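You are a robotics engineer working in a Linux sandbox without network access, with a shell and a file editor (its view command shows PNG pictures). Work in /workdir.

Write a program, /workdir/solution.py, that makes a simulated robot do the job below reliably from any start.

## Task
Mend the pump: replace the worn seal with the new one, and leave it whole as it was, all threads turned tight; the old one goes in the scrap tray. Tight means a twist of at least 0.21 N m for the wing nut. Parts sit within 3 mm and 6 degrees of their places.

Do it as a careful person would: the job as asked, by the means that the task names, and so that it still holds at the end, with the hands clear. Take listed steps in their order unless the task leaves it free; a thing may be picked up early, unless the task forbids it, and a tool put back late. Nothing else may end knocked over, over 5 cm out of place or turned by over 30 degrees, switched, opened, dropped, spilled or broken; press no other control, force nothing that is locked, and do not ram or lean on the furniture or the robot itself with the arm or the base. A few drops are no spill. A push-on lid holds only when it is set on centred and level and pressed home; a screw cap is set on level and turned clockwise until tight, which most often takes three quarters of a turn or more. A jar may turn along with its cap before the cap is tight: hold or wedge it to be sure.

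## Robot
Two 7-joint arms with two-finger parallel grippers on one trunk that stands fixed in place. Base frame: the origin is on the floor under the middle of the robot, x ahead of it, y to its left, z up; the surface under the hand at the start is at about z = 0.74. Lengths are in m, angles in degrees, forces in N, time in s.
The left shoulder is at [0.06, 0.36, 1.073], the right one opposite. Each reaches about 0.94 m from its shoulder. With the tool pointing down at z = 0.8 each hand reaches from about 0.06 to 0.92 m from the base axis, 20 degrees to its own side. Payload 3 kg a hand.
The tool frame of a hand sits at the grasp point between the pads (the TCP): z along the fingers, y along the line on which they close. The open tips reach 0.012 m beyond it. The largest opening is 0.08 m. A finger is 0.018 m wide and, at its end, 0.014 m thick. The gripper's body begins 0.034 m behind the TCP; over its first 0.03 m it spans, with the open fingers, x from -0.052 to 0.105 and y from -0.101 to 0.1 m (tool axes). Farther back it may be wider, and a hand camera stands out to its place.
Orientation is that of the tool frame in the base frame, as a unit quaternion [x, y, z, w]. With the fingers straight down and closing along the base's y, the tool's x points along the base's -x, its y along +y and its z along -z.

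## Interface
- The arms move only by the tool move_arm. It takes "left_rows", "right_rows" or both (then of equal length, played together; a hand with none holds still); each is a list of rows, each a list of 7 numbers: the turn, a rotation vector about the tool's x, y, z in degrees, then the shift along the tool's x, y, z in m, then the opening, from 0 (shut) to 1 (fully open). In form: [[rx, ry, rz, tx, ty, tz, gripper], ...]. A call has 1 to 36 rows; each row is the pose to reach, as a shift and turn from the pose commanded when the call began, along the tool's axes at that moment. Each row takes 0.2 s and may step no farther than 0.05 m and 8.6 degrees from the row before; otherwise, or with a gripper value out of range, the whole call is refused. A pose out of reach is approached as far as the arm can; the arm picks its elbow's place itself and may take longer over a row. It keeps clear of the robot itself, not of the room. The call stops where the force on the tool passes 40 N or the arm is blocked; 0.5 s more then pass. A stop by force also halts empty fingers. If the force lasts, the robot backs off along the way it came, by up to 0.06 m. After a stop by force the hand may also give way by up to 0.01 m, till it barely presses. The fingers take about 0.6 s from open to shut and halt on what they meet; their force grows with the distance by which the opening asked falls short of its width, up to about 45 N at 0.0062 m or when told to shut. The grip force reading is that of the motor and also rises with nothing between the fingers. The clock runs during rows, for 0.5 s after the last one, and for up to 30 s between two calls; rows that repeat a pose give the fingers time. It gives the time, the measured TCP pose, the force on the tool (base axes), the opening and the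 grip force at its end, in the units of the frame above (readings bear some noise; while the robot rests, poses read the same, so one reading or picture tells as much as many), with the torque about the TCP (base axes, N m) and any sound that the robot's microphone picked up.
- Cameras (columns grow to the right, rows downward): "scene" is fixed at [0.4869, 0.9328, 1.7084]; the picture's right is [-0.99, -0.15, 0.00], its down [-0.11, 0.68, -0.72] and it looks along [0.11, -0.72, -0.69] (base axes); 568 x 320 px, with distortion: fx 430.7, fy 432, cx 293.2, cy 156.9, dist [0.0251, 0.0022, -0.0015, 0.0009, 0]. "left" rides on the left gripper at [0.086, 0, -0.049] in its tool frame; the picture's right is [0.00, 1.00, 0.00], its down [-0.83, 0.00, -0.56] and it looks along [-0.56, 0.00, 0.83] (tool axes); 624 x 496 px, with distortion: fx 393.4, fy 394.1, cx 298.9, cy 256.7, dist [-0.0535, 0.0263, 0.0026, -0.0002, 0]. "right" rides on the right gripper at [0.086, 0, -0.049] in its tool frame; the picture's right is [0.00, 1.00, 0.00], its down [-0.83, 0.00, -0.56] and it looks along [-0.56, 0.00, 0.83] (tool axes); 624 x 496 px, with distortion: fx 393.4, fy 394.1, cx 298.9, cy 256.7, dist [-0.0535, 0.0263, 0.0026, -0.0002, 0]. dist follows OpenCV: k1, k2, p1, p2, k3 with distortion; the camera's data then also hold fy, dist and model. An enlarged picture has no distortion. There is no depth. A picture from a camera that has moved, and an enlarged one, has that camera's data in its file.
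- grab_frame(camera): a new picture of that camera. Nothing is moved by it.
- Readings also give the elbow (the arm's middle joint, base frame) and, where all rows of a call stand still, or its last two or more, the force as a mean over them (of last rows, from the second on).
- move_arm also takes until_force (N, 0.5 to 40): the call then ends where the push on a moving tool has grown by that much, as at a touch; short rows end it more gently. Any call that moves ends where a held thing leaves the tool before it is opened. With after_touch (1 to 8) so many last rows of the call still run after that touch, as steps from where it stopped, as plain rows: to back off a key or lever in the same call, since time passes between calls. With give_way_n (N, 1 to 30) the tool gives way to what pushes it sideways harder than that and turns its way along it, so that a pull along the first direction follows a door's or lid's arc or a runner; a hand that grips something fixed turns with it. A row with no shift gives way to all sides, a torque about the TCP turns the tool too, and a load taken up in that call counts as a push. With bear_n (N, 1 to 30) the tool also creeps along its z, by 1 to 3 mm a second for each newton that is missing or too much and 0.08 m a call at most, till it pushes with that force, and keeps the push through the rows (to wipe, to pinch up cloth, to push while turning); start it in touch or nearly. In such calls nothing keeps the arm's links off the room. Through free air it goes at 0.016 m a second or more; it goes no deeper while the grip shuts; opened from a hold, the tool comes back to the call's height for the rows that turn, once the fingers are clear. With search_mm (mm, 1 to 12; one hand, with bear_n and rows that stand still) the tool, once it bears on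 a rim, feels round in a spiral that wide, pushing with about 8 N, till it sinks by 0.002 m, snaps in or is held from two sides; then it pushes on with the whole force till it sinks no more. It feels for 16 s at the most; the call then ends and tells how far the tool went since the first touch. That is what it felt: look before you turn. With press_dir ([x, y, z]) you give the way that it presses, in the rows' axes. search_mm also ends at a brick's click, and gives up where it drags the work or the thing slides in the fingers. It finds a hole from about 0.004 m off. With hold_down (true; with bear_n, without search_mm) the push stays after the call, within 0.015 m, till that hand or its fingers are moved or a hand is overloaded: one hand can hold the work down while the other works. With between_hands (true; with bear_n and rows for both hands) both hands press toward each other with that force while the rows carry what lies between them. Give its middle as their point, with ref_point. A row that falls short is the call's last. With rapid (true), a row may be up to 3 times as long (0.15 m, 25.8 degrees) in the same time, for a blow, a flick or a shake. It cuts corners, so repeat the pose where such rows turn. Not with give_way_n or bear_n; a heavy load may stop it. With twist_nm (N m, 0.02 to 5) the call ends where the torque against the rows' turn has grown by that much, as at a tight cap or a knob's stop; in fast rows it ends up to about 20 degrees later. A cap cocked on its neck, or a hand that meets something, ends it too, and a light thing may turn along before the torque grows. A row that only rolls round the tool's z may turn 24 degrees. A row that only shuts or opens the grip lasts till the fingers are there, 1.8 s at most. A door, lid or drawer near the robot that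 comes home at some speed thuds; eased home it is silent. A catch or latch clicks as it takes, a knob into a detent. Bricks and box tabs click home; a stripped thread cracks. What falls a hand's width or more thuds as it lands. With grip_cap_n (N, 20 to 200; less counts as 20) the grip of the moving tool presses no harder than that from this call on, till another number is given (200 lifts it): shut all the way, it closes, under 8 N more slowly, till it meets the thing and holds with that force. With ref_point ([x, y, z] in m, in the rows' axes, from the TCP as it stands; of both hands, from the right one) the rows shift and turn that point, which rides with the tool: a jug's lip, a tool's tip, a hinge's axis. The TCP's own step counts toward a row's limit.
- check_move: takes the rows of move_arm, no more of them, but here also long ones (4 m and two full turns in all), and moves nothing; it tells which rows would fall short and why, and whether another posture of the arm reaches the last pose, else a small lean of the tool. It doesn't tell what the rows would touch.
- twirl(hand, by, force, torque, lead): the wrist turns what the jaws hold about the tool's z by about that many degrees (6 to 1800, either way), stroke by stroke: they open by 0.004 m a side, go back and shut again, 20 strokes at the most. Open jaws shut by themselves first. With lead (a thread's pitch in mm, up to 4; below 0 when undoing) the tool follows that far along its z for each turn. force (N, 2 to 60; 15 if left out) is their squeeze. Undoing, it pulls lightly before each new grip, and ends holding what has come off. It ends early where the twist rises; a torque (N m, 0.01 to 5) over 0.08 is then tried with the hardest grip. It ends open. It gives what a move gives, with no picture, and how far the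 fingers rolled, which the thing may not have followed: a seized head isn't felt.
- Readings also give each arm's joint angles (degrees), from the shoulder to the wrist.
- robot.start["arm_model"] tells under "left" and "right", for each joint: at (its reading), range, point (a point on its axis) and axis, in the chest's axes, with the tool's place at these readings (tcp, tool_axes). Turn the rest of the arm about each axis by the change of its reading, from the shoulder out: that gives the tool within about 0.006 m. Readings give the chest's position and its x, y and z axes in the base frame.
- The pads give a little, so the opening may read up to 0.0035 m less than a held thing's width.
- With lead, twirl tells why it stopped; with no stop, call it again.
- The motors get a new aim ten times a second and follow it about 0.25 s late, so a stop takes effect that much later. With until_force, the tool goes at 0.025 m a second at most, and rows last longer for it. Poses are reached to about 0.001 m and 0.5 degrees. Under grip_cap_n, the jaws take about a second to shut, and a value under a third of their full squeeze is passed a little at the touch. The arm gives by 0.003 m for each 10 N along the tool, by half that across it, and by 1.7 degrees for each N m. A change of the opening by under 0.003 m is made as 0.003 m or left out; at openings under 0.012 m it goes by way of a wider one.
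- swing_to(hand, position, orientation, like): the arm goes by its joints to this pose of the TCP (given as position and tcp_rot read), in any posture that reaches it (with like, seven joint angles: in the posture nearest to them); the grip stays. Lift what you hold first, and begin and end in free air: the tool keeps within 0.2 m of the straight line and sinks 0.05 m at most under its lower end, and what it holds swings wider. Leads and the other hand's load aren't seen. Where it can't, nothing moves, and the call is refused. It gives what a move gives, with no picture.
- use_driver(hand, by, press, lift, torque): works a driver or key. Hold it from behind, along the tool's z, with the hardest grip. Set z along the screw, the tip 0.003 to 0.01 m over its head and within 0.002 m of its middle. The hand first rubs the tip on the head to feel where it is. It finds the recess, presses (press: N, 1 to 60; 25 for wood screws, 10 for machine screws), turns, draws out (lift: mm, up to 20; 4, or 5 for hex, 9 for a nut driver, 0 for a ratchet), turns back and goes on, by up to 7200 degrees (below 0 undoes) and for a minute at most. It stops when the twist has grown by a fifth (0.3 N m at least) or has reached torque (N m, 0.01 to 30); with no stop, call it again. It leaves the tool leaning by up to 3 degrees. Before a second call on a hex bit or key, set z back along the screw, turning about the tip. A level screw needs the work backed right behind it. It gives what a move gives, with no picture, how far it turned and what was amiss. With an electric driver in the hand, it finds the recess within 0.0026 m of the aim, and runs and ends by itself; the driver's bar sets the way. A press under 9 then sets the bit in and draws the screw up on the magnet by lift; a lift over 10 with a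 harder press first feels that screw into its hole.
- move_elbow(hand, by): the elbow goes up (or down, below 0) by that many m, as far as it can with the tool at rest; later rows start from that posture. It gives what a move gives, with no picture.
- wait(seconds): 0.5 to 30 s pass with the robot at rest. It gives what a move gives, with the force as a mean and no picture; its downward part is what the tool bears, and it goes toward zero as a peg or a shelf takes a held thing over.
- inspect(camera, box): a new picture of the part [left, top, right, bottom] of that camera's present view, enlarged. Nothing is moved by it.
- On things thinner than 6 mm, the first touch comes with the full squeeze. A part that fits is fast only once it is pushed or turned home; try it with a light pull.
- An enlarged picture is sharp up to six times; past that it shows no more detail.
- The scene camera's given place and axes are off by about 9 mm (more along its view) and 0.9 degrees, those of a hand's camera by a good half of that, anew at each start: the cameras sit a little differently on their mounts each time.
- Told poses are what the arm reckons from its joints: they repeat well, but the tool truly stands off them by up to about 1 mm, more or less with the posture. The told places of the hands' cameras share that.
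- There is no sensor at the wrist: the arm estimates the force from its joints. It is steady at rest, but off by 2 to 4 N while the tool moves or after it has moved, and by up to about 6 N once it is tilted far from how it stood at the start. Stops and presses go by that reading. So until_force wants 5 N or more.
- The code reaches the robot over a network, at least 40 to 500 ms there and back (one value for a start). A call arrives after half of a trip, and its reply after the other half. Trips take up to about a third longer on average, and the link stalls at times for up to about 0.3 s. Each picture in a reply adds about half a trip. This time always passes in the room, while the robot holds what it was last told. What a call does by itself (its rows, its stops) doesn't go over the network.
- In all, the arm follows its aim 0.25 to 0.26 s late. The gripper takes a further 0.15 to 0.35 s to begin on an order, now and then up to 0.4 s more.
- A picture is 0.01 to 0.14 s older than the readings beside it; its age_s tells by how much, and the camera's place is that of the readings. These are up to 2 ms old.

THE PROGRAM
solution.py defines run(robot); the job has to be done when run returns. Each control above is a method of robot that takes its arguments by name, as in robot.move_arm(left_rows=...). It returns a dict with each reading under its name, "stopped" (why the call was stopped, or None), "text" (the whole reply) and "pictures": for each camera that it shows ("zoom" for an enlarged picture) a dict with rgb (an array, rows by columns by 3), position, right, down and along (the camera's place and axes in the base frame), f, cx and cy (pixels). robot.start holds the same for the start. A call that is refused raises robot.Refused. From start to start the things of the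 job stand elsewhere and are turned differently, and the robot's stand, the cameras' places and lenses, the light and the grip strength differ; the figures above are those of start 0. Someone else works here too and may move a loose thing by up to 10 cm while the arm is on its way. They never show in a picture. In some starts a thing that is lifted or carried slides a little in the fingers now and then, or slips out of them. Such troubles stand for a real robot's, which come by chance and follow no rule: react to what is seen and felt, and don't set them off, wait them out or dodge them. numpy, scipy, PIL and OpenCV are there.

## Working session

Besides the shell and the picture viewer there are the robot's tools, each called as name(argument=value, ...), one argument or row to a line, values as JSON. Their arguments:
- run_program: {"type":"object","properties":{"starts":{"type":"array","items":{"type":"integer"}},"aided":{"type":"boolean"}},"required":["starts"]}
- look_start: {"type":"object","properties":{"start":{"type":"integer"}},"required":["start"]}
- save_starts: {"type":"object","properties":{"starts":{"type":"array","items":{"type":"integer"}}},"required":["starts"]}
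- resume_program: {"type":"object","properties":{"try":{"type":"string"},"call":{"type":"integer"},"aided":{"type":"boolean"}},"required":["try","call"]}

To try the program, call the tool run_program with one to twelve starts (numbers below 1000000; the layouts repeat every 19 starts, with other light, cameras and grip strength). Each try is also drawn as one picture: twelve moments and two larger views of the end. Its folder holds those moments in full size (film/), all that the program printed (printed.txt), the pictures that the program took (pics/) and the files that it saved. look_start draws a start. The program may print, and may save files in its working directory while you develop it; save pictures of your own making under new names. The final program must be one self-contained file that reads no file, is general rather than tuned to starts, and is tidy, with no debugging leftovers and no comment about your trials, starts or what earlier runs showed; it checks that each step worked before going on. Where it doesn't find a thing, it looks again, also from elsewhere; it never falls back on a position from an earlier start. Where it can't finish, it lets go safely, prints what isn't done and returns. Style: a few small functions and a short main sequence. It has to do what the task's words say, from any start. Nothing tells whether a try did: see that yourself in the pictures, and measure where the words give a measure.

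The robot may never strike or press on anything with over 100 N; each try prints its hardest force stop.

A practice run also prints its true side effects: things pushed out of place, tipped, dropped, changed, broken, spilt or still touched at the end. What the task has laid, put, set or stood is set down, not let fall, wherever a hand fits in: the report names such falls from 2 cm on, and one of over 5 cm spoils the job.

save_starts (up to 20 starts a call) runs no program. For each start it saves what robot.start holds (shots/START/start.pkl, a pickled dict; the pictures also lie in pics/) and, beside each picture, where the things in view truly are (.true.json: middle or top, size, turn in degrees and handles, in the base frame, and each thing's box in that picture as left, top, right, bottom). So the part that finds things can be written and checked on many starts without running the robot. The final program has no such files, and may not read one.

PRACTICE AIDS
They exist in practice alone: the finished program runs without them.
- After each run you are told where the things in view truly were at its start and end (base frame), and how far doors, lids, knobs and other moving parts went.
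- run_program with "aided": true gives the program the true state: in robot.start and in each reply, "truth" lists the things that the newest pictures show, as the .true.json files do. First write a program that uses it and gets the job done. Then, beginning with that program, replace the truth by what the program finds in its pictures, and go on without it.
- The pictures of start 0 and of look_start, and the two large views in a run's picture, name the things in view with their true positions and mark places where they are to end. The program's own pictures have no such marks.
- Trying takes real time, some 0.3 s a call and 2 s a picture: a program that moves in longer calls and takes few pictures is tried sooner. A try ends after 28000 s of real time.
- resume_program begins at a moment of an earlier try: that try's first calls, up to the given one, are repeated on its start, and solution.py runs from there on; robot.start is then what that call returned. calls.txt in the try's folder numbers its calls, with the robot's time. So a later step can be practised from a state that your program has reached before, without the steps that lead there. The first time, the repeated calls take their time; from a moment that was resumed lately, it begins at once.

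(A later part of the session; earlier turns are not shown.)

run_program(
  starts=[393,394,396,385,387,388,389,391,392,398,380,390],
  aided=true,
)

```text
start 393: the program ran to its end; ended at 1015 s after 425 calls; force stops 1, the hardest at 40 N; side effects: none; picture: runs/040_start393/film.png
truly, at the start (base frame, m): new seal middle [0.609, 0.214, 0.747], turned 60.0 degrees; three eared casing middle [0.626, 0.06, 0.823], turned -90.0 degrees; impeller retainer middle [0.625, 0.06, 0.828], turned -90.0 degrees; wing nut middle [0.676, 0.06, 0.826], turned -90.0 degrees; wing nut middle [0.603, 0.106, 0.826], turned -90.0 degrees; wing nut middle [0.603, 0.014, 0.826], turned -90.0 degrees; scrap top [0.685, -0.19, 0.744], turned -90.0 degrees; scrap tray middle [0.685, -0.19, 0.751], turned -90.0 degrees; leaflet middle [0.851, 0.148, 0.873], turned -82.0 degrees
truly, at the end (base frame, m): new seal middle [0.625, 0.06, 0.796], turned 70.0 degrees; three eared casing middle [0.626, 0.06, 0.823], turned -90.0 degrees; impeller retainer middle [0.625, 0.06, 0.828], turned -87.0 degrees; wing nut middle [0.676, 0.06, 0.826], turned -38.0 degrees; wing nut middle [0.603, 0.106, 0.826], turned 53.0 degrees; wing nut middle [0.603, 0.014, 0.826], turned 39.0 degrees; worn seal middle [0.687, -0.188, 0.751], turned -94.0 degrees; scrap top [0.685, -0.19, 0.744], turned -90.0 degrees
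196 Trying again: the left hand did not get to its aim: out of reach
211 found impeller [ 485. -140.  749.] tilt 0 in 15 calls TRUE [0.485, -0.14, 0.749] yaw -92.0 tilt 0
423 The pump is mended and the worn seal is in the tray.

start 394: the program ran to its end; ended at 953 s after 394 calls; force stops 0; side effects: none; picture: runs/040_start394/film.png
truly, at the start (base frame, m): new seal middle [0.607, 0.007, 0.747], turned 66.0 degrees; three eared casing middle [0.626, 0.16, 0.823], turned -90.0 degrees; wing nut middle [0.676, 0.16, 0.826], turned -90.0 degrees; wing nut middle [0.603, 0.206, 0.826], turned -90.0 degrees; wing nut middle [0.603, 0.114, 0.826], turned -90.0 degrees; scrap top [0.685, -0.09, 0.744], turned -90.0 degrees; scrap tray middle [0.685, -0.09, 0.751], turned -90.0 degrees; leaflet middle [0.902, 0.129, 0.873], turned -92.0 degrees
truly, at the end (base frame, m): new seal middle [0.625, 0.159, 0.796], turned 75.0 degrees; three eared casing middle [0.626, 0.16, 0.823], turned -91.0 degrees; wing nut middle [0.676, 0.16, 0.826], turned -44.0 degrees; wing nut middle [0.603, 0.206, 0.826], turned 31.0 degrees; wing nut middle [0.603, 0.114, 0.826], turned 31.0 degrees; worn seal middle [0.684, -0.089, 0.751], turned -90.0 degrees; scrap top [0.685, -0.09, 0.744], turned -90.0 degrees
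392 The pump is mended and the worn seal is in the tray.

start 396: the program ran to its end; ended at 1019 s after 403 calls; force stops 0; side effects: none; picture: runs/040_start396/film.png
truly, at the start (base frame, m): new seal middle [0.719, -0.047, 0.747], turned -134.0 degrees; three eared casing middle [0.676, 0.11, 0.823], turned -90.0 degrees; impeller retainer middle [0.675, 0.11, 0.828], turned -90.0 degrees; wing nut middle [0.726, 0.11, 0.826], turned -90.0 degrees; wing nut middle [0.653, 0.156, 0.826], turned -90.0 degrees; wing nut middle [0.653, 0.064, 0.826], turned -90.0 degrees; scrap top [0.735, -0.14, 0.744], turned -90.0 degrees; scrap tray middle [0.735, -0.14, 0.751], turned -90.0 degrees
truly, at the end (base frame, m): three eared casing middle [0.676, 0.11, 0.823], turned -91.0 degrees; impeller retainer middle [0.675, 0.11, 0.828], turned -88.0 degrees; wing nut middle [0.726, 0.11, 0.826], turned -34.0 degrees; wing nut middle [0.653, 0.156, 0.826], turned 47.0 degrees; wing nut middle [0.653, 0.064, 0.826], turned 33.0 degrees; worn seal middle [0.737, -0.138, 0.751], turned -96.0 degrees; scrap top [0.735, -0.14, 0.744], turned -90.0 degrees
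401 The pump is mended and the worn seal is in the tray.

start 385: the program ran to its end; ended at 1131 s after 394 calls; force stops 0; side effects: none; picture: runs/040_start385/film.png
truly, at the start (base frame, m): new seal middle [0.511, 0.159, 0.747], turned 53.0 degrees; three eared casing middle [0.626, 0.21, 0.823], turned -90.0 degrees; wing nut middle [0.676, 0.21, 0.826], turned -90.0 degrees; wing nut middle [0.603, 0.256, 0.826], turned -90.0 degrees; wing nut middle [0.603, 0.164, 0.826], turned -90.0 degrees; scrap top [0.62, -0.009, 0.744], turned 46.0 degrees; scrap tray middle [0.62, -0.009, 0.751], turned 46.0 degrees
truly, at the end (base frame, m): new seal middle [0.625, 0.21, 0.796], turned 47.0 degrees; three eared casing middle [0.626, 0.21, 0.823], turned -90.0 degrees; wing nut middle [0.676, 0.21, 0.826], turned -40.0 degrees; wing nut middle [0.603, 0.256, 0.826], turned 32.0 degrees; wing nut middle [0.603, 0.164, 0.826], turned 29.0 degrees; worn seal middle [0.622, -0.007, 0.751], turned -100.0 degrees; scrap top [0.62, -0.009, 0.744], turned 46.0 degrees
392 The pump is mended and the worn seal is in the tray.

start 387: the program ran to its end; ended at 1072 s after 430 calls; force stops 0; side effects: none; picture: runs/040_start387/film.png
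truly, at the start (base frame, m): new seal middle [0.772, 0.233, 0.747], turned 15.0 degrees; three eared casing middle [0.726, 0.11, 0.823], turned -90.0 degrees; wing nut middle [0.776, 0.11, 0.826], turned -90.0 degrees; wing nut middle [0.703, 0.156, 0.826], turned -90.0 degrees; wing nut middle [0.703, 0.064, 0.826], turned -90.0 degrees; scrap top [0.785, -0.14, 0.744], turned -90.0 degrees; scrap tray middle [0.785, -0.14, 0.751], turned -90.0 degrees
truly, at the end (base frame, m): new seal middle [0.725, 0.109, 0.796], turned 6.0 degrees; three eared casing middle [0.726, 0.11, 0.823], turned -91.0 degrees; wing nut middle [0.776, 0.11, 0.826], turned -30.0 degrees; wing nut middle [0.703, 0.156, 0.826], turned 37.0 degrees; wing nut middle [0.703, 0.064, 0.826], turned 29.0 degrees; worn seal middle [0.785, -0.137, 0.751], turned -94.0 degrees; scrap top [0.785, -0.14, 0.744], turned -90.0 degrees
188 Trying again: the fingers missed the new seal
195 found new seal [849. 291. 747.] tilt 0 in 7 calls TRUE [0.849, 0.291, 0.747] yaw 12.0 tilt 0
428 The pump is mended and the worn seal is in the tray.

start 388: the program ran to its end; ended at 1010 s after 438 calls; force stops 1, the hardest at 47 N; side effects: none; picture: runs/040_start388/film.png
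truly, at the start (base frame, m): new seal middle [0.677, -0.128, 0.747], turned 56.0 degrees; three eared casing middle [0.726, 0.01, 0.823], turned -90.0 degrees; impeller retainer middle [0.725, 0.01, 0.828], turned -90.0 degrees; wing nut middle [0.776, 0.01, 0.826], turned -90.0 degrees; wing nut middle [0.703, 0.056, 0.826], turned -90.0 degrees; wing nut middle [0.703, -0.036, 0.826], turned -90.0 degrees; scrap top [0.785, -0.24, 0.744], turned -90.0 degrees; scrap tray middle [0.785, -0.24, 0.751], turned -90.0 degrees
truly, at the end (base frame, m): new seal middle [0.725, 0.01, 0.796], turned 86.0 degrees; three eared casing middle [0.726, 0.01, 0.823], turned -91.0 degrees; impeller retainer middle [0.725, 0.01, 0.828], turned -89.0 degrees; wing nut middle [0.776, 0.01, 0.826], turned -29.0 degrees; wing nut middle [0.703, 0.056, 0.826], turned 42.0 degrees; wing nut middle [0.703, -0.036, 0.826], turned 19.0 degrees; worn seal middle [0.786, -0.238, 0.751], turned -100.0 degrees; scrap top [0.785, -0.24, 0.744], turned -90.0 degrees
144 Trying again: the impeller left the fingers
145 Trying again: the left hand did not get to its aim: stopped in row 2 (left hand): the force on the tool passed its limit at 47 N (the readings are from after the stop); the commanded pose is now the measured one
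170 found impeller [724.  10. 813.] tilt 0 in 25 calls TRUE [0.725, 0.01, 0.812] yaw -95.0 tilt 0
436 The pump is mended and the worn seal is in the tray.

start 389: the program ran to its end; ended at 1026 s after 399 calls; force stops 3, the hardest at 47 N; side effects: none; picture: runs/040_start389/film.png
truly, at the start (base frame, m): new seal middle [0.667, 0.271, 0.747], turned -58.0 degrees; three eared casing middle [0.626, 0.11, 0.823], turned -90.0 degrees; impeller retainer middle [0.625, 0.11, 0.828], turned -90.0 degrees; wing nut middle [0.676, 0.11, 0.826], turned -90.0 degrees; wing nut middle [0.603, 0.156, 0.826], turned -90.0 degrees; wing nut middle [0.603, 0.064, 0.826], turned -90.0 degrees; scrap top [0.613, -0.048, 0.744], turned 125.0 degrees; scrap tray middle [0.613, -0.048, 0.751], turned 125.0 degrees; leaflet middle [0.888, -0.016, 0.873], turned -93.0 degrees
truly, at the end (base frame, m): new seal middle [0.625, 0.109, 0.796], turned -61.0 degrees; three eared casing middle [0.626, 0.11, 0.823], turned -90.0 degrees; wing nut middle [0.676, 0.11, 0.826], turned -32.0 degrees; wing nut middle [0.603, 0.156, 0.826], turned 57.0 degrees; wing nut middle [0.603, 0.064, 0.826], turned 28.0 degrees; worn seal middle [0.613, -0.049, 0.751], turned -102.0 degrees; scrap top [0.613, -0.048, 0.744], turned 125.0 degrees
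160 Trying again: the worn seal left the fingers
161 Trying again: the left hand did not get to its aim: stopped in row 2 (left hand): the force on the tool passed its limit at 40 N (the readings are from after the stop); the commanded pose is now the measured one
166 found worn seal [625. 110. 795.] tilt 1 in 5 calls TRUE [0.625, 0.11, 0.796] yaw -82.0 tilt 0
397 The pump is mended and the worn seal is in the tray.

start 391: the program ran to its end; ended at 995 s after 392 calls; force stops 1, the hardest at 40 N; side effects: none; picture: runs/040_start391/film.png
truly, at the start (base frame, m): new seal middle [0.657, 0.157, 0.747], turned 103.0 degrees; three eared casing middle [0.726, 0.01, 0.823], turned -90.0 degrees; wing nut middle [0.776, 0.01, 0.826], turned -90.0 degrees; wing nut middle [0.703, 0.056, 0.826], turned -90.0 degrees; wing nut middle [0.703, -0.036, 0.826], turned -90.0 degrees; scrap top [0.601, -0.11, 0.744], turned -14.0 degrees; scrap tray middle [0.601, -0.11, 0.751], turned -14.0 degrees
truly, at the end (base frame, m): new seal middle [0.725, 0.01, 0.796], turned 103.0 degrees; three eared casing middle [0.726, 0.01, 0.823], turned -90.0 degrees; wing nut middle [0.776, 0.01, 0.826], turned -34.0 degrees; wing nut middle [0.703, 0.056, 0.826], turned 47.0 degrees; wing nut middle [0.703, -0.036, 0.826], turned 18.0 degrees; worn seal middle [0.598, -0.108, 0.751], turned -87.0 degrees; scrap top [0.601, -0.11, 0.744], turned -14.0 degrees
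334 Trying again: the wing nut 1 is not where it was
339 found wing nut 1 [467.  87. 748.] tilt 0 in 5 calls TRUE [0.467, 0.087, 0.748] yaw -30.0 tilt 0
390 The pump is mended and the worn seal is in the tray.

start 392: the program ran to its end; ended at 1031 s after 430 calls; force stops 0; side effects: none; picture: runs/040_start392/film.png
truly, at the start (base frame, m): new seal middle [0.655, -0.117, 0.747], turned -174.0 degrees; three eared casing middle [0.676, 0.01, 0.823], turned -90.0 degrees; impeller retainer middle [0.675, 0.01, 0.828], turned -90.0 degrees; wing nut middle [0.726, 0.01, 0.826], turned -90.0 degrees; wing nut middle [0.653, 0.056, 0.826], turned -90.0 degrees; wing nut middle [0.653, -0.036, 0.826], turned -90.0 degrees; scrap top [0.735, -0.24, 0.744], turned -90.0 degrees; scrap tray middle [0.735, -0.24, 0.751], turned -90.0 degrees
truly, at the end (base frame, m): new seal middle [0.675, 0.01, 0.796], turned -144.0 degrees; three eared casing middle [0.676, 0.01, 0.823], turned -90.0 degrees; impeller retainer middle [0.675, 0.01, 0.828], turned -87.0 degrees; wing nut middle [0.726, 0.01, 0.826], turned -41.0 degrees; wing nut middle [0.653, 0.056, 0.826], turned 50.0 degrees; wing nut middle [0.653, -0.036, 0.826], turned 34.0 degrees; worn seal middle [0.74, -0.243, 0.751], turned -98.0 degrees; scrap top [0.735, -0.24, 0.744], turned -90.0 degrees
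57 Trying again: the wing nut 1 left the fingers
79 found wing nut 1 [543.  54. 749.] tilt 0 in 22 calls TRUE [0.543, 0.053, 0.748] yaw 10.0 tilt 0
166 Trying again: the impeller left the fingers
177 found impeller [502. 149. 749.] tilt 0 in 11 calls TRUE [0.502, 0.149, 0.749] yaw -94.0 tilt 0
428 The pump is mended and the worn seal is in the tray.

start 398: the program ran to its end; ended at 1117 s after 400 calls; force stops 0; side effects: none; picture: runs/040_start398/film.png
truly, at the start (base frame, m): new seal middle [0.712, 0.161, 0.747], turned -147.0 degrees; three eared casing middle [0.626, 0.11, 0.823], turned -90.0 degrees; impeller retainer middle [0.625, 0.11, 0.828], turned -90.0 degrees; wing nut middle [0.676, 0.11, 0.826], turned -90.0 degrees; wing nut middle [0.603, 0.156, 0.826], turned -90.0 degrees; wing nut middle [0.603, 0.064, 0.826], turned -90.0 degrees; scrap top [0.6, -0.091, 0.744], turned 93.0 degrees; scrap tray middle [0.6, -0.091, 0.751], turned 93.0 degrees
truly, at the end (base frame, m): new seal middle [0.626, 0.11, 0.796], turned -168.0 degrees; three eared casing middle [0.626, 0.11, 0.823], turned -90.0 degrees; impeller retainer middle [0.625, 0.11, 0.828], turned -89.0 degrees; wing nut middle [0.676, 0.11, 0.826], turned -35.0 degrees; wing nut middle [0.603, 0.156, 0.826], turned 43.0 degrees; wing nut middle [0.603, 0.064, 0.826], turned 31.0 degrees; worn seal middle [0.602, -0.091, 0.751], turned -88.0 degrees; scrap top [0.6, -0.091, 0.744], turned 92.0 degrees
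398 The pump is mended and the worn seal is in the tray.

start 380: the program ran to its end; ended at 1016 s after 392 calls; force stops 0; side effects: none; picture: runs/040_start380/film.png
truly, at the start (base frame, m): new seal middle [0.571, -0.064, 0.747], turned 117.0 degrees; three eared casing middle [0.676, 0.16, 0.823], turned -90.0 degrees; wing nut middle [0.726, 0.16, 0.826], turned -90.0 degrees; wing nut middle [0.653, 0.206, 0.826], turned -90.0 degrees; wing nut middle [0.653, 0.114, 0.826], turned -90.0 degrees; scrap top [0.723, 0.007, 0.744], turned -88.0 degrees
truly, at the end (base frame, m): three eared casing middle [0.677, 0.16, 0.823], turned -90.0 degrees; wing nut middle [0.726, 0.16, 0.826], turned -41.0 degrees; wing nut middle [0.653, 0.206, 0.826], turned 32.0 degrees; wing nut middle [0.653, 0.114, 0.826], turned 29.0 degrees; worn seal middle [0.726, 0.006, 0.751], turned -86.0 degrees; scrap top [0.723, 0.007, 0.744], turned -87.0 degrees
390 The pump is mended and the worn seal is in the tray.

start 390: the program ran to its end; ended at 2072 s after 1003 calls; force stops 1, the hardest at 40 N; side effects: none; picture: runs/040_start390/film.png
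truly, at the start (base frame, m): new seal middle [0.543, -0.045, 0.747], turned 39.0 degrees; three eared casing middle [0.726, 0.06, 0.823], turned -90.0 degrees; wing nut middle [0.776, 0.06, 0.826], turned -90.0 degrees; wing nut middle [0.703, 0.106, 0.826], turned -90.0 degrees; wing nut middle [0.703, 0.014, 0.826], turned -90.0 degrees; scrap top [0.749, -0.166, 0.744], turned 164.0 degrees; scrap tray middle [0.749, -0.166, 0.751], turned 164.0 degrees
truly, at the end (base frame, m): new seal middle [0.725, 0.06, 0.796], turned 39.0 degrees; three eared casing middle [0.726, 0.06, 0.823], turned -90.0 degrees; impeller retainer middle [0.725, 0.06, 0.828], turned -121.0 degrees; wing nut middle [0.62, 0.234, 0.745], turned 70.0 degrees; wing nut middle [0.776, 0.06, 0.826], turned -34.0 degrees; wing nut middle [0.703, 0.014, 0.826], turned 10.0 degrees; worn seal middle [0.743, -0.165, 0.751], turned -90.0 degrees; scrap top [0.749, -0.166, 0.744], turned 164.0 degrees
110 Trying again: the wing nut 3 left the fingers
121 found wing nut 3 [706. 223. 745.] tilt 89 in 11 calls TRUE [0.706, 0.223, 0.746] yaw 26.0 tilt 90
219 Trying again: the retainer is not where it was
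224 found retainer [580. 117. 746.] tilt 0 in 5 calls TRUE [0.58, 0.117, 0.747] yaw -84.0 tilt 0
335 found wing nut 3 [545. 101. 748.] tilt 0 in 58 calls TRUE [0.545, 0.1, 0.748] yaw -20.0 tilt 0
445 Trying again: the wing nut 1 is not where it was
598 found wing nut 1 [703.  14. 826.] tilt 1 in 153 calls TRUE [0.703, 0.014, 0.826] yaw 10.0 tilt 0
605 Trying again: the wing nut 1 left the fingers
659 found wing nut 1 [703.  13. 825.] tilt 1 in 54 calls TRUE [0.703, 0.014, 0.826] yaw 10.0 tilt 0
661 Trying again: the wing nut 1 is not where it was
717 found wing nut 1 [703.  13. 825.] tilt 2 in 56 calls TRUE [0.703, 0.014, 0.826] yaw 10.0 tilt 0
724 Trying again: the left hand did not get to its aim: stopped in row 3 (left hand): the force on the tool passed its limit at 40 N (the readings are from after the stop); the commanded pose is now the measured one
725 Trying again: the wing nut 1 left the fingers
782 found wing nut 1 [703.  13. 825.] tilt 1 in 57 calls TRUE [0.703, 0.014, 0.826] yaw 10.0 tilt 0
789 Trying again: the wing nut 1 left the fingers
843 found wing nut 1 [703.  13. 825.] tilt 1 in 54 calls TRUE [0.703, 0.014, 0.826] yaw 10.0 tilt 0
845 Trying again: the wing nut 1 is not where it was
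899 found wing nut 1 [703.  14. 826.] tilt 1 in 54 calls TRUE [0.703, 0.014, 0.826] yaw 10.0 tilt 0
906 Trying again: the wing nut 1 left the fingers
958 found wing nut 1 [776.  60. 826.] tilt 1 in 52 calls TRUE [0.776, 0.06, 0.826] yaw -35.0 tilt 0
965 Trying again: the wing nut 1 left the fingers
994 found wing nut 1 [776.  60. 826.] tilt 0 in 29 calls TRUE [0.776, 0.06, 0.826] yaw -34.0 tilt 0
1001 Trying again: the wing nut 1 left the fingers
1001 Stopped because too many troubles with the wing nut 1. Not done: screw_on wing nut 1
```

```bash
cd /workdir/runs; grep -n -B6 -A3 "passed its limit" 040_start{393,388,389,391}/log.txt | cut -c1-260
```

```text
040_start393/log.txt-239-  245 615s l press_on<persist n2 [0.6246 0.0598 0.8361] [ -0.3  -0.2 -19.9] F [-7.0, 2.5, 24.4] Tz 0.16 gap 0.0165  
040_start393/log.txt-240-  246 616s l press_on<persist n2 [0.625  0.0598 0.8363] [ -0.3  -0.2 -19.9] F [-7.5, 3.0, 26.2] Tz 0.17 gap 0.0165  
040_start393/log.txt-241-  247 617s l press_on<persist n2 [0.625  0.0596 0.8355] [ -0.3  -0.3 -19.9] F [-8.8, 3.8, 29.2] Tz 0.15 gap 0.0165  
040_start393/log.txt-242-  248 618s l press_on<persist n2 [0.6251 0.0596 0.8355] [ -0.4  -0.5 -19.9] F [-7.0, 2.5, 29.6] Tz 0.15 gap 0.0165  
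040_start393/log.txt-243-  249 618s l press_on<persist n2 [0.6251 0.0595 0.8354] [ -0.4  -0.5 -19.9] F [-8.8, 3.3, 33.6] Tz 0.16 gap 0.0165  
040_start393/log.txt-244-  250 620s l press_on<persist n2 [0.6251 0.0595 0.8353] [ -0.5  -0.6 -19.9] F [-9.7, 3.9, 35.7] Tz 0.15 gap 0.0165  
040_start393/log.txt:245:  251 620s l press_on<persist n2 [0.6251 0.0595 0.8353] [ -0.3  -0.6 -19.9] F [-3.1, 0.3, 7.9] Tz 0.18 gap 0.0165  stopped in row 2 (left hand): the force on the tool passed its limit at 40 N (the readings are from after the 
040_start393/log.txt-246-  252 622s l comes_along<press_on n2 [0.625  0.0596 0.8354] [ -0.1   0.1 -20. ] F [5.0, -4.0, -7.0] Tz 0.12 gap 0.0165  
040_start393/log.txt-247-  253 622s l press_on<persist n2 [0.625  0.0596 0.8354] [ -0.2   0.2 -19.9] F [2.0, -2.6, -0.5] Tz 0.14 gap 0.0165  
040_start393/log.txt-248-  254 624s l grip<let_go n2 [0.6253 0.0596 0.8359] [ -0.2   0.2 -19.9] F [2.1, -1.8, 2.2] Tz 0.06 gap 0.0274  
--
040_start388/log.txt-139-  141 swing err [ 0.2  0.1 -0.3] 
040_start388/log.txt-140-  142 440s l lower<take n9 [0.7256 0.0093 0.8241] [  0.1   0.1 -19.9] F [-0.5, -0.3, 0.2] Tz 0.14 gap 0.0276  
040_start388/log.txt-141-  143 442s l grip<take n2 [0.7256 0.0094 0.8241] [  0.1   0.1 -19.9] F [-0.8, 0.0, 0.4] Tz 0.16 gap 0.018  
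040_start388/log.txt-142-  144 443s l lift<prise_off n7 [0.7255 0.0094 0.84  ] [  0.3   0.2 -19.9] F [4.4, -3.1, -2.4] Tz -0.02 gap 0.0068  
040_start388/log.txt-143-Trying again: the impeller left the fingers
040_start388/log.txt-144-  144 hunt impeller from [0.7254 0.0095 0.8185] yaw 0.1 tilt 0
040_start388/log.txt:145:  145 444s l travel<lookout n8 [0.7249 0.0094 0.8433] [  0.5   0.  -19.8] F [-0.9, 0.1, 2.9] Tz -0.07 gap 0.0468  stopped in row 2 (left hand): the force on the tool passed its limit at 47 N (the readings are from after the 
040_start388/log.txt:146:Trying again: the left hand did not get to its aim: stopped in row 2 (left hand): the force on the tool passed its limit at 47 N (the readings are from after the stop); the commanded pose is now the measured one
040_start388/log.txt-147-  145 hunt impeller from [0.7254 0.0095 0.8185] yaw 0.1 tilt 0
040_start388/log.txt-148-  146 447s l travel<lookout n8 [0.6508 0.0098 0.9884] [ 0.   0.2 -0.2] F [1.5, -0.8, 1.3] Tz -0.13 gap 0.0796  
040_start388/log.txt-149-    168 scan impeller span 0.12 tiles 21: 0.48 [0.7254 0.0098 0.8029] yaw -3.9 tilt 1;
--
040_start389/log.txt-152-  154 480s l travel<take n10 [0.6259 0.1106 0.8552] [  0.    0.1 -20.1] F [-0.7, 0.5, 0.7] Tz 0.0 gap 0.0331  
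040_start389/log.txt-153-    155 spot worn seal span 0.008 agree 0.77 [0.6257 0.111  0.7888] yaw 0.1 tilt 0 moved [-0.   0.2  0. ] TRUE [0.625, 0.11, 0.796] yaw -87.0 tilt 0
040_start389/log.txt-154-  156 482s l settle<take n2 [0.6257 0.1113 0.8271] [  0.    0.1 -20.1] F [-0.3, 0.9, 1.5] Tz -0.06 gap 0.0331  
040_start389/log.txt-155-  157 swing err [ 0.  -0.6  0. ] 
040_start389/log.txt-156-  158 485s l lower<take n9 [0.6251 0.1109 0.8058] [  0.    0.1 -20.1] F [-1.6, 0.0, 1.5] Tz 0.16 gap 0.0331  
040_start389/log.txt-157-  159 487s l grip<take n2 [0.6251 0.1109 0.8058] [  0.    0.1 -20.1] F [-1.7, 0.1, 1.6] Tz 0.16 gap 0.0219  
040_start389/log.txt:158:  160 490s l lift<pull_off n14 [0.6257 0.1103 0.8256] [  0.   0. -20.] F [1.4, -2.6, -2.9] Tz 0.15 gap 0.0097  stopped in row 11 (left hand): the force on the tool passed its limit at 47 N (the readings are from after the
040_start389/log.txt-159-Trying again: the worn seal left the fingers
040_start389/log.txt-160-  160 hunt worn seal from [0.6257 0.1103 0.8091] yaw 0.1 tilt 0
040_start389/log.txt:161:  161 491s l travel<lookout n8 [0.6243 0.1101 0.8275] [  0.    0.  -19.9] F [-0.6, -0.1, 1.4] Tz 0.07 gap 0.0497  stopped in row 2 (left hand): the force on the tool passed its limit at 40 N (the readings are from after the 
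040_start389/log.txt:162:Trying again: the left hand did not get to its aim: stopped in row 2 (left hand): the force on the tool passed its limit at 40 N (the readings are from after the stop); the commanded pose is now the measured one
040_start389/log.txt-163-  161 hunt worn seal from [0.6257 0.1103 0.8091] yaw 0.1 tilt 0
040_start389/log.txt-164-  162 493s l travel<lookout n8 [0.5507 0.1105 0.9884] [-0.2 -0.1 -0.2] F [-0.6, 1.4, 1.2] Tz 0.06 gap 0.0798  
040_start389/log.txt-165-    164 scan worn seal span 0.12 tiles 1: 0.69 [0.6231 0.1105 0.7918] yaw -13.1 tilt 1;
--
040_start389/log.txt-389-  380 987s l run_down<screw_on n15 [0.6037 0.1569 0.8338] [-0.1 -0.2 80. ] F [1.4, 0.7, 2.4] Tz 0.07 gap 0.0113  
040_start389/log.txt-390-  381 990s l run_down<screw_on n8 [0.6036 0.1567 0.8332] [   0.     0.2 -100.1] F [-1.0, -1.5, 1.8] Tz 0.2 gap 0.0113  
040_start389/log.txt-391-  382 995s l run_down<screw_on n15 [0.6039 0.1569 0.8321] [-0.2  0.  79.9] F [0.6, 1.9, 2.5] Tz 0.13 gap 0.0113  
040_start389/log.txt-392-  383 998s l run_down<screw_on n8 [0.6037 0.1565 0.8316] [   0.1   -0.1 -100. ] F [-1.4, 0.2, 1.6] Tz 0.09 gap 0.0113  
040_start389/log.txt-393-  384 1003s l run_down<screw_on n15 [0.6038 0.1562 0.8331] [-0.1 -0.1 80. ] F [1.3, -0.6, 2.3] Tz 0.18 gap 0.0108  
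040_start389/log.txt-394-  385 1004s l run_down<screw_on n8 [0.6036 0.1563 0.8332] [-0.1  0.1 53.9] F [-1.4, -3.6, 2.5] Tz 0.41 gap 0.0117  stopped in row 3 (left hand): the torque grew by the amount asked; the commanded pose is now the measured one
040_start389/log.txt:395:  386 1005s l grip<let_go n2 [0.6036 0.1565 0.833 ] [-0.1 -0.1 53.9] F [-0.7, 0.0, 1.4] Tz 0.16 gap 0.0177  stopped in row 1 (left hand): the force on the tool passed its limit at 40 N (the readings are from after the 
040_start389/log.txt-396-  387 1008s l let_go<leave n3 [0.603  0.1567 0.8825] [-0.2 -0.1 53.9] F [-0.4, -0.1, 1.1] Tz 0.1 gap 0.0177  
040_start389/log.txt-397-    388 spot wing nut 1 span 0.004 agree 0.62 [0.6038 0.157  0.8178] yaw -115.0 tilt 0 moved [0.1 0.5 0. ] TRUE [0.603, 0.156, 0.826] yaw 65.0 tilt 0
040_start389/log.txt-398-  389 1010s l settle<tighten n3 [0.6033 0.1569 0.8597] [-0.1  0.1 65.1] F [-1.9, 0.3, 2.0] Tz 0.22 gap 0.0177  
--
040_start391/log.txt-205-    204 hold changed [ 0.   -0.    1.05] yaw 0.0
040_start391/log.txt-206-  205 561s l settle<bring n2 [0.7246 0.0096 0.8541] [ -0.2  -0.1 -20. ] F [0.6, -1.0, 0.5] Tz 0.21 gap 0.0165  
040_start391/log.txt-207-  206 swing err [ 0.   0.1 -0.2] 
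040_start391/log.txt-208-  207 564s l lower<press_on n8 [0.7242 0.0094 0.8408] [ -0.2  -0.1 -20. ] F [1.6, 0.1, 1.4] Tz 0.08 gap 0.0165  stopped in row 8 (left hand): the force on the tool changed by as much as was asked; the commanded pose now li
040_start391/log.txt-209-  208 565s l lower<press_on n3 [0.7242 0.0095 0.8408] [ -0.2  -0.1 -20. ] F [1.4, 0.0, 1.2] Tz 0.03 gap 0.0165  stopped in row 3 (left hand): the force on the tool changed by as much as was asked; the commanded pose now li
040_start391/log.txt-210-  209 567s l press_on<persist n7 [0.7255 0.0092 0.8399] [ -0.2  -0.2 -20. ] F [-5.6, 4.1, 18.5] Tz 0.05 gap 0.0165  
040_start391/log.txt:211:  210 569s l press_on<persist n2 [0.7255 0.0093 0.8367] [ -0.2  -0.1 -20. ] F [-1.3, 1.9, 3.7] Tz -0.09 gap 0.0165  stopped in row 2 (left hand): the force on the tool passed its limit at 40 N (the readings are from after the 
040_start391/log.txt-212-  211 570s l comes_along<press_on n2 [0.7254 0.0093 0.837 ] [ -0.2   0.  -20. ] F [1.7, 0.2, -1.9] Tz -0.04 gap 0.0165  
040_start391/log.txt-213-  212 571s l press_on<persist n2 [0.7255 0.0093 0.8368] [ -0.2  -0.1 -20. ] F [-1.7, 2.0, 3.3] Tz -0.04 gap 0.0165  
040_start391/log.txt-214-  213 572s l grip<let_go n2 [0.7254 0.0093 0.837 ] [ -0.2   0.  -20. ] F [0.2, 0.6, -0.6] Tz -0.03 gap 0.0275  
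```

```bash
cd /workdir/runs; awk '$1>=100 && $1<=140 || $1>=268 && $1<=345 || $1>=436 && $1<=610' 040_start390/log.txt | cut -c1-250 | grep -v "run_down\|tighten"
```

```text
  100 326s l unscrew<remove n23 [0.7765 0.0594 0.8336] [-0.1 -0.1  0.2] F [3.3, -1.0, 0.1] Tz -0.25 gap 0.0111  
  101 332s l unscrew<remove n23 [0.7761 0.0594 0.834 ] [ 0.  -0.2  0.3] F [5.0, -3.2, 1.1] Tz -0.16 gap 0.0111  
  102 339s l unscrew<remove n23 [0.776  0.0594 0.8343] [-0.1 -0.1  0.3] F [4.8, -3.3, 0.3] Tz -0.14 gap 0.0111  
  103 345s l unscrew<remove n23 [0.7752 0.0597 0.8353] [-0.1 -0.   0.2] F [0.0, -1.3, 2.0] Tz -0.19 gap 0.0111  
  104 351s l unscrew<remove n23 [0.7765 0.0595 0.8348] [ 0.1 -0.2  0.2] F [4.1, -1.7, 0.3] Tz -0.29 gap 0.0111  
  105 357s l unscrew<remove n23 [0.7763 0.0595 0.8357] [-0.1 -0.1  0.2] F [1.1, -1.0, 0.8] Tz -0.07 gap 0.0111  
  106 364s l unscrew<remove n23 [0.7756 0.0594 0.8366] [-0.  -0.1 -0.1] F [0.7, -0.5, 0.3] Tz -0.06 gap 0.0111  
  107 370s l unscrew<remove n23 [0.7761 0.0594 0.8368] [-0.2 -0.   0.3] F [4.0, -1.4, -0.2] Tz -0.19 gap 0.0111  
  108 376s l unscrew<remove n23 [0.7765 0.0594 0.8378] [-0.2 -0.   0.2] F [2.5, -0.6, 0.5] Tz -0.23 gap 0.0111  
  109 382s l comes_along<unscrew n24 [0.7758 0.0595 0.8425] [ 0.   0.  -0.1] F [0.3, -0.8, 0.3] Tz -0.27 gap 0.0111  
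  110 386s l travel<set_down n15 [0.7047 0.2396 0.7719] [  0.   0. -20.] F [1.8, 0.5, 1.0] Tz -0.2 gap 0.0  stopped in row 15 (left hand): the held thing left the tool; the commanded pose is now the measured one
  110 hunt wing nut 3 from [0.7047 0.2396 0.7579] yaw -20.0 tilt 0
  111 389s l travel<lookout n9 [0.6293 0.2394 0.9894] [ 0.1 -0.1 -0.1] F [0.6, 0.5, 1.5] Tz -0.14 gap 0.0795  
    119 scan wing nut 3 span 0.12 tiles 7: 0.38 [0.7022 0.2315 0.7462] yaw 29.8 tilt 89;
  120 403s l travel<lookout n14 [0.6948 0.1805 0.9292] [ 0.2 -0.  75.3] F [0.7, 0.7, 0.7] Tz -0.21 gap 0.0795  
    121 confirm wing nut 3 [0.7021 0.231  0.7449] yaw 26.4 tilt 89 [0.61 0.48] TRUE [0.706, 0.223, 0.746] yaw 26.0 tilt 90
  122 409s l travel<take n17 [0.7241 0.0597 0.8912] [  0.1  -0.1 -19.8] F [0.7, 0.1, 1.1] Tz 0.03 gap 0.0435  
    123 spot casing span 0.008 agree 0.60 [0.7246 0.0598 0.7916] yaw 0.1 tilt 0 moved [ 0.2 -0.1  0. ] TRUE [0.726, 0.06, 0.823] yaw -90.0 tilt 0
  124 411s l settle<take n2 [0.7242 0.0595 0.8629] [  0.1  -0.1 -19.8] F [0.1, -1.0, -1.5] Tz -0.25 gap 0.0435  
  125 swing err [-0.2 -0.3 -0.4] 
  126 414s l lower<take n9 [0.7243 0.0596 0.8413] [  0.1  -0.1 -19.8] F [0.5, -0.5, 2.7] Tz 0.04 gap 0.0435  
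  127 416s l grip<take n2 [0.7243 0.0596 0.8413] [ -0.   -0.2 -19.8] F [0.8, -2.2, 1.6] Tz -0.11 gap 0.0326  
  128 419s l lift<pull_off n13 [0.7246 0.0601 0.8888] [  0.1  -0.2 -19.8] F [0.7, -0.3, -7.7] Tz -0.27 gap 0.0324  
  129 424s l travel<set_down n20 [0.4847 0.2995 0.8076] [ -0.1   0.  -19.8] F [-0.2, 0.8, -5.3] Tz -0.1 gap 0.0324  
  130 426s l lower<set_down n8 [0.4845 0.2998 0.7895] [ -0.1   0.  -19.8] F [-0.8, -1.0, -4.9] Tz -0.05 gap 0.0324  
  131 427s l grip<let_go n2 [0.4846 0.2998 0.7896] [ -0.1   0.  -19.8] F [-0.5, -0.9, 0.7] Tz -0.03 gap 0.0435  
  132 429s l let_go<set_down n3 [0.4841 0.3    0.839 ] [ -0.1   0.  -19.8] F [0.7, 0.6, 0.9] Tz -0.17 gap 0.0435  
    133 spot casing span 0.008 agree 0.65 [0.4848 0.3002 0.7396] yaw -0.5 tilt 0 moved [0.3 0.5 0. ] TRUE [0.486, 0.3, 0.771] yaw -90.0 tilt 0
  134 433s l travel<take n12 [0.7242 0.0599 0.8857] [ -0.1   0.1 -19.8] F [-1.1, 1.2, -0.1] Tz -0.21 gap 0.0275  
    135 spot retainer span 0.008 agree 0.71 [0.7247 0.0601 0.8216] yaw -0.0 tilt 0 moved [0.3 0.2 0. ] TRUE [0.725, 0.06, 0.828] yaw -90.0 tilt 0
  136 435s l settle<take n2 [0.7248 0.0599 0.8574] [ -0.1   0.1 -19.8] F [-1.6, -0.7, 0.8] Tz -0.13 gap 0.0275  
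  137 swing err [ 0.2 -0.3 -0.4] 
  138 438s l lower<take n9 [0.7244 0.0599 0.8358] [ -0.1   0.  -19.8] F [-0.5, 0.4, 1.6] Tz -0.12 gap 0.0275  
  139 439s l grip<take n2 [0.7243 0.0596 0.8357] [ -0.1   0.  -19.9] F [-0.3, 0.0, 1.5] Tz -0.17 gap 0.0165  
  140 441s l lift<pull_off n6 [0.7247 0.0598 0.8542] [ -0.1   0.  -19.8] F [0.1, 0.6, 0.3] Tz -0.13 gap 0.0165 pop 
    268 spot wing nut 3 span 0.008 agree 0.58 [0.7022 0.2304 0.7449] yaw 26.4 tilt 89 moved [ 0.  -0.6  0. ] TRUE [0.706, 0.223, 0.746] yaw 26.0 tilt 90
  269 651s l settle<take n2 [0.7112 0.213  0.7745] [ 27.   13.3 -63.8] F [1.4, -2.0, 1.3] Tz -0.22 gap 0.0395  
  270 swing err [ 0.4  0.1 -0.1] 
  271 654s l lower<take n9 [0.7059 0.2228 0.7563] [ 27.   13.3 -63.8] F [0.6, -1.1, 3.1] Tz -0.07 gap 0.0395  
  272 656s l grip<take n2 [0.706  0.2226 0.756 ] [ 26.9  13.2 -63.6] F [0.1, -0.5, 2.6] Tz -0.07 gap 0.0279  
  273 657s l pick<fetch n3 [0.7116 0.2116 0.7774] [ 26.8  13.4 -63.5] F [0.5, -1.2, 2.2] Tz -0.13 gap 0.0279  
  274 661s l travel<set_down n16 [0.6018 0.2412 0.7753] [ -6.8 -18.4 -19.9] F [-0.4, 0.7, 2.3] Tz -0.1 gap 0.0279  
  275 663s l lower<set_down n8 [0.6016 0.2405 0.7565] [ -6.8 -19.  -19.9] F [2.0, -0.2, 1.7] Tz -0.06 gap 0.0279  
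  276 664s l grip<let_go n2 [0.6016 0.2404 0.7566] [ -6.8 -19.  -19.9] F [2.0, -0.2, 1.8] Tz -0.03 gap 0.0329  
  277 665s l let_go<set_down n3 [0.5853 0.2467 0.8038] [ -6.8 -19.  -19.9] F [2.5, -1.7, 1.2] Tz -0.21 gap 0.0329  
  277 hunt wing nut 3 from [0.6042 0.2396 0.7396] yaw 70.1 tilt 0
  278 668s l travel<lookout n9 [0.5295 0.2397 0.9897] [-0.2  0.  -0.1] F [0.8, 0.5, 1.0] Tz -0.13 gap 0.08  
    283 scan wing nut 3 span 0.12 tiles 4:
  284 677s l travel<lookout n16 [0.6045 0.3144 0.9894] [  0.1   0.1 -89.9] F [-0.4, -2.6, 0.8] Tz -0.13 gap 0.08  
    290 scan wing nut 3 span 0.12 tiles 5:
  291 693s l travel<lookout n27 [0.5854 0.167  0.9897] [-0.1  0.1 75. ] F [2.5, 0.1, 0.9] Tz -0.2 gap 0.08  
    295 scan wing nut 3 span 0.12 tiles 3:
  296 706s l travel<lookout n36 [0.6737 0.2362 0.9893] [   0.    -0.2 -166.3] F [0.1, -1.5, 0.9] Tz -0.06 gap 0.08  
  297 708s l travel<lookout n4 [0.6796 0.2395 0.9898] [  -0.     0.2 -180. ] F [-1.0, -1.2, 0.7] Tz -0.03 gap 0.08  
    302 scan wing nut 3 span 0.12 tiles 4: 0.49 [0.6123 0.2362 0.7462] yaw 75.9 tilt 100;
  303 718s l travel<lookout n16 [0.6207 0.2788 0.9289] [  0.1  -0.1 -90.2] F [0.5, -0.5, 2.6] Tz -0.17 gap 0.08  
    304 confirm wing nut 3 [0.6133 0.2368 0.7495] yaw 75.1 tilt 114 [0.7  0.29] TRUE [0.62, 0.234, 0.745] yaw 70.0 tilt 119
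  305 723s l travel<lookout n16 [0.575  0.2333 0.9297] [ 0.1 -0.2  0. ] F [1.4, 0.2, 0.0] Tz -0.23 gap 0.08  
    306 confirm wing nut 3 [0.6127 0.2367 0.7484] yaw 75.2 tilt 114 [0.7  0.31] TRUE [0.62, 0.234, 0.745] yaw 70.0 tilt 119
  307 725s l travel<lookout n5 [0.5293 0.2402 0.9895] [0. 0. 0.] F [0.7, -0.2, 1.0] Tz -0.05 gap 0.08  
    333 scan wing nut 3 span 0.35 tiles 25: 0.62 [0.5414 0.1053 0.7486] yaw -20.7 tilt 3;
  334 775s l travel<lookout n14 [0.5298 0.0611 0.9297] [ 0.2 -0.  75. ] F [-0.9, -0.4, 1.8] Tz -0.18 gap 0.08  
    335 confirm wing nut 3 [0.5447 0.1006 0.7393] yaw -19.5 tilt 0 [0.4  0.71] TRUE [0.545, 0.1, 0.748] yaw -20.0 tilt 0
  336 781s l travel<take n17 [0.5445 0.1006 0.8033] [ -0.1  -0.1 -19.3] F [1.4, -0.7, 0.3] Tz -0.12 gap 0.0165  
    337 spot wing nut 3 span 0.008 agree 0.56 [0.5445 0.0999 0.7396] yaw -20.0 tilt 0 moved [-0.2 -0.7  0. ] TRUE [0.545, 0.1, 0.748] yaw -20.0 tilt 0
  338 783s l settle<take n2 [0.5439 0.0994 0.776 ] [ -0.1  -0.1 -19.9] F [-0.1, 0.4, 1.0] Tz -0.18 gap 0.0165  
  339 swing err [-0.4 -0.1  0.2] 
  340 786s l lower<take n9 [0.5447 0.0995 0.7537] [ -0.1  -0.1 -19.9] F [-0.5, -0.9, 1.2] Tz -0.06 gap 0.0165  
  341 787s l grip<take n2 [0.5447 0.0995 0.7537] [ -0.1  -0.1 -19.9] F [-0.5, -0.9, 1.1] Tz -0.08 gap 0.0111  
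  342 788s l pick<fetch n3 [0.5447 0.0996 0.7784] [ -0.1  -0.1 -19.9] F [-0.2, 1.2, -0.3] Tz -0.11 gap 0.0111  
  343 792s l travel<bring n17 [0.7757 0.0595 0.852 ] [ 0.2 -0.2  0.1] F [0.2, -0.5, 1.6] Tz -0.01 gap 0.0111  
    344 held wing nut 3 agree 0.43 [0.7758 0.0596 0.8381] yaw 0.4 tilt 0 TRUE [0.776, 0.06, 0.847] yaw 0.0 tilt 0
    344 hold changed [0.   0.   0.14] yaw 0.3
  345 794s l settle<bring n2 [0.7758 0.0596 0.8508] [ 0.2 -0.2 -0.3] F [1.2, 1.3, 0.9] Tz 0.07 gap 0.0111  
  441 1023s l grip<let_go n2 [0.7034 0.0133 0.841 ] [ 0.   0.  -4.5] F [-0.4, -0.2, 1.1] Tz -0.17 gap 0.0166  
    443 spot wing nut 2 span 0.004 agree 0.64 [0.7035 0.0136 0.8176] yaw 10.2 tilt 0 moved [ 0.7 -0.1  0. ] TRUE [0.703, 0.014, 0.826] yaw 10.0 tilt 0
  444 1027s l travel<take n8 [0.5451 0.0998 0.8033] [ -0.   -0.2 -20. ] F [1.6, 0.1, 0.5] Tz -0.18 gap 0.0166  
    445 spot wing nut 1 span 0.008 agree 0.02 [0.5506 0.0918 0.7396] yaw -152.0 tilt 0 moved [ 5.7 -8.1  0. ] TRUE [0.62, 0.234, 0.745] yaw 70.0 tilt 119
  445 hunt wing nut 1 from [0.5448 0.0999 0.7396] yaw 159.9 tilt 0
  446 1030s l travel<lookout n9 [0.4699 0.1002 0.9898] [ 0.2 -0.1 -0.1] F [0.0, 0.5, 0.1] Tz -0.07 gap 0.08  
    453 scan wing nut 1 span 0.12 tiles 6:
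  454 1046s l travel<lookout n16 [0.5448 0.1751 0.9895] [ -0.1   0.2 -90. ] F [-0.5, -0.5, -0.3] Tz -0.1 gap 0.08  
    460 scan wing nut 1 span 0.12 tiles 5:
  461 1060s l travel<lookout n27 [0.5255 0.0268 0.9894] [ 0.   0.2 74.9] F [-0.1, -1.5, 1.3] Tz -0.08 gap 0.08  
    467 scan wing nut 1 span 0.12 tiles 5:
  468 1076s l travel<lookout n36 [0.6145 0.0952 0.99  ] [  -0.1   -0.  -166.4] F [-1.2, -0.7, 1.4] Tz 0.06 gap 0.08  
  469 1078s l travel<lookout n4 [0.6203 0.0996 0.9893] [  -0.     0.  -180.1] F [0.0, -0.5, 1.0] Tz -0.15 gap 0.08  
    475 scan wing nut 1 span 0.12 tiles 5:
  476 1092s l travel<lookout n29 [0.4695 0.0999 0.9893] [-0.2  0.2  0.2] F [-0.1, -0.1, 0.8] Tz -0.11 gap 0.08  
    502 scan wing nut 1 span 0.35 tiles 25:
  503 1142s l travel<lookout n16 [0.545  0.1749 0.9898] [  0.2   0.2 -90.1] F [-0.2, 0.2, 0.9] Tz -0.01 gap 0.08  
    529 scan wing nut 1 span 0.35 tiles 25: 0.40 [0.6949 0.0735 0.7602] yaw 130.7 tilt 90;
  530 1190s l travel<lookout n16 [0.6565 0.0788 0.9297] [ 0.2 -0.2 -0.2] F [0.9, 1.0, 1.5] Tz 0.15 gap 0.08  
    531 confirm wing nut 1 [0.6887 0.0809 0.7713] yaw 135.2 tilt 92 [0.24 0.08] TRUE [0.703, 0.014, 0.826] yaw 10.0 tilt 0
  532 1198s l travel<lookout n29 [0.7462 0.0792 0.9294] [  -0.     0.1 -179.8] F [-0.5, 0.4, 1.1] Tz -0.05 gap 0.08  
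    533 confirm wing nut 1 [0.6949 0.0735 0.7603] yaw 130.9 tilt 90 [0.38 0.  ] TRUE [0.703, 0.014, 0.826] yaw 10.0 tilt 0
  534 1206s l travel<lookout n36 [0.5376 0.0304 0.9876] [-0.1 -0.3 61.4] F [1.5, 0.0, 0.0] Tz -0.1 gap 0.08  
  535 1208s l travel<lookout n4 [0.5255 0.0277 0.9896] [-0.  -0.2 75.1] F [0.5, -0.1, 0.8] Tz -0.17 gap 0.08  
    561 scan wing nut 1 span 0.35 tiles 25: 0.49 [0.742  0.1184 0.7517] yaw -145.0 tilt 90; 0.38 [ 0.3082 -0.0067  0.7462] yaw 164.5 tilt 90;
  562 1254s l travel<lookout n14 [0.6925 0.1253 0.9296] [-0.   0.2  0.1] F [-0.1, 0.9, 2.1] Tz -0.01 gap 0.08  
    563 confirm wing nut 1 [0.7509 0.1239 0.7398] yaw -152.3 tilt 92 [0.06 0.04] TRUE [0.776, 0.06, 0.826] yaw -35.0 tilt 0
  564 1259s l travel<lookout n16 [0.7374 0.1708 0.9297] [  0.2  -0.1 -89.8] F [0.4, -2.1, 1.4] Tz -0.18 gap 0.08  
    565 confirm wing nut 1 [0.742  0.1184 0.752 ] yaw -145.0 tilt 90 [0.67 0.02] TRUE [0.776, 0.06, 0.826] yaw -35.0 tilt 0
  566 1263s l travel<lookout n16 [0.2651 0.0016 0.9294] [-0.1 -0.1  0. ] F [-0.1, -1.3, 0.9] Tz -0.12 gap 0.08  
    567 confirm wing nut 1 [0.3094 0.0023 0.7428] yaw 164.6 tilt 90 [ 0.28 -0.01] TRUE [0.62, 0.234, 0.745] yaw 70.0 tilt 119
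  568 1268s l travel<lookout n16 [0.3108 0.0466 0.9296] [ -0.    0.2 -89.8] F [0.9, -1.4, 0.9] Tz -0.1 gap 0.08  
    569 confirm wing nut 1 [0.3095 0.0023 0.7456] yaw 165.3 tilt 90 [0.22 0.01] TRUE [0.62, 0.234, 0.745] yaw 70.0 tilt 119
  570 1272s l travel<lookout n16 [0.6194 0.1003 0.9889] [   0.1   -0.1 -179.9] F [1.0, 0.6, 0.3] Tz -0.15 gap 0.08  
    596 scan wing nut 1 span 0.35 tiles 25: 0.61 [0.703  0.0174 0.8266] yaw -169.0 tilt 1; 0.43 [0.7021 0.1041 0.8446] yaw -119.8 tilt 179; 0.37 [0.6127 0.2373 0.7462] yaw 60.2 tilt 98;
  597 1320s l travel<lookout n16 [0.7035 0.0625 0.9301] [  0.   -0.2 -90. ] F [-0.8, -0.6, 2.5] Tz -0.16 gap 0.08  
    598 confirm wing nut 1 [0.7029 0.0138 0.8177] yaw -171.0 tilt 1 [0.46 0.7 ] TRUE [0.703, 0.014, 0.826] yaw 10.0 tilt 0
  599 1326s l travel<take n18 [0.7028 0.0138 0.8814] [-0.2  0.2  8.9] F [-0.3, 0.0, 1.5] Tz -0.09 gap 0.0167  
    600 spot wing nut 1 span 0.008 agree 0.55 [0.7027 0.0136 0.8177] yaw -169.7 tilt 1 moved [-0.2 -0.1  0. ] TRUE [0.703, 0.014, 0.826] yaw 10.0 tilt 0
  601 1328s l settle<take n2 [0.7025 0.014  0.8534] [ 0.2  0.  10.3] F [0.0, -0.1, 0.8] Tz -0.04 gap 0.0167  
  602 swing err [-0.1  0.4 -0. ] 
  603 1331s l lower<take n9 [0.7031 0.0137 0.8316] [ 0.2  0.  10.3] F [0.4, 0.1, 2.8] Tz -0.18 gap 0.0167  
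  604 1332s l grip<take n2 [0.7031 0.0134 0.8317] [ 0.2  0.  10.3] F [1.2, -1.4, 2.1] Tz -0.12 gap 0.0111  
  605 1333s l pick<fetch n3 [0.7024 0.0133 0.8568] [ 0.2  0.  10.3] F [1.1, -1.2, 1.7] Tz -0.14 gap 0.0  stopped in row 3 (left hand): the held thing left the tool; the commanded pose is now the measured one
  605 hunt wing nut 1 from [0.7023 0.0133 0.8428] yaw -169.7 tilt 1
  606 1335s l travel<lookout n7 [0.6268 0.0131 0.9897] [-0.2 -0.2  0.1] F [0.1, -1.3, 1.1] Tz 0.01 gap 0.0795  
```

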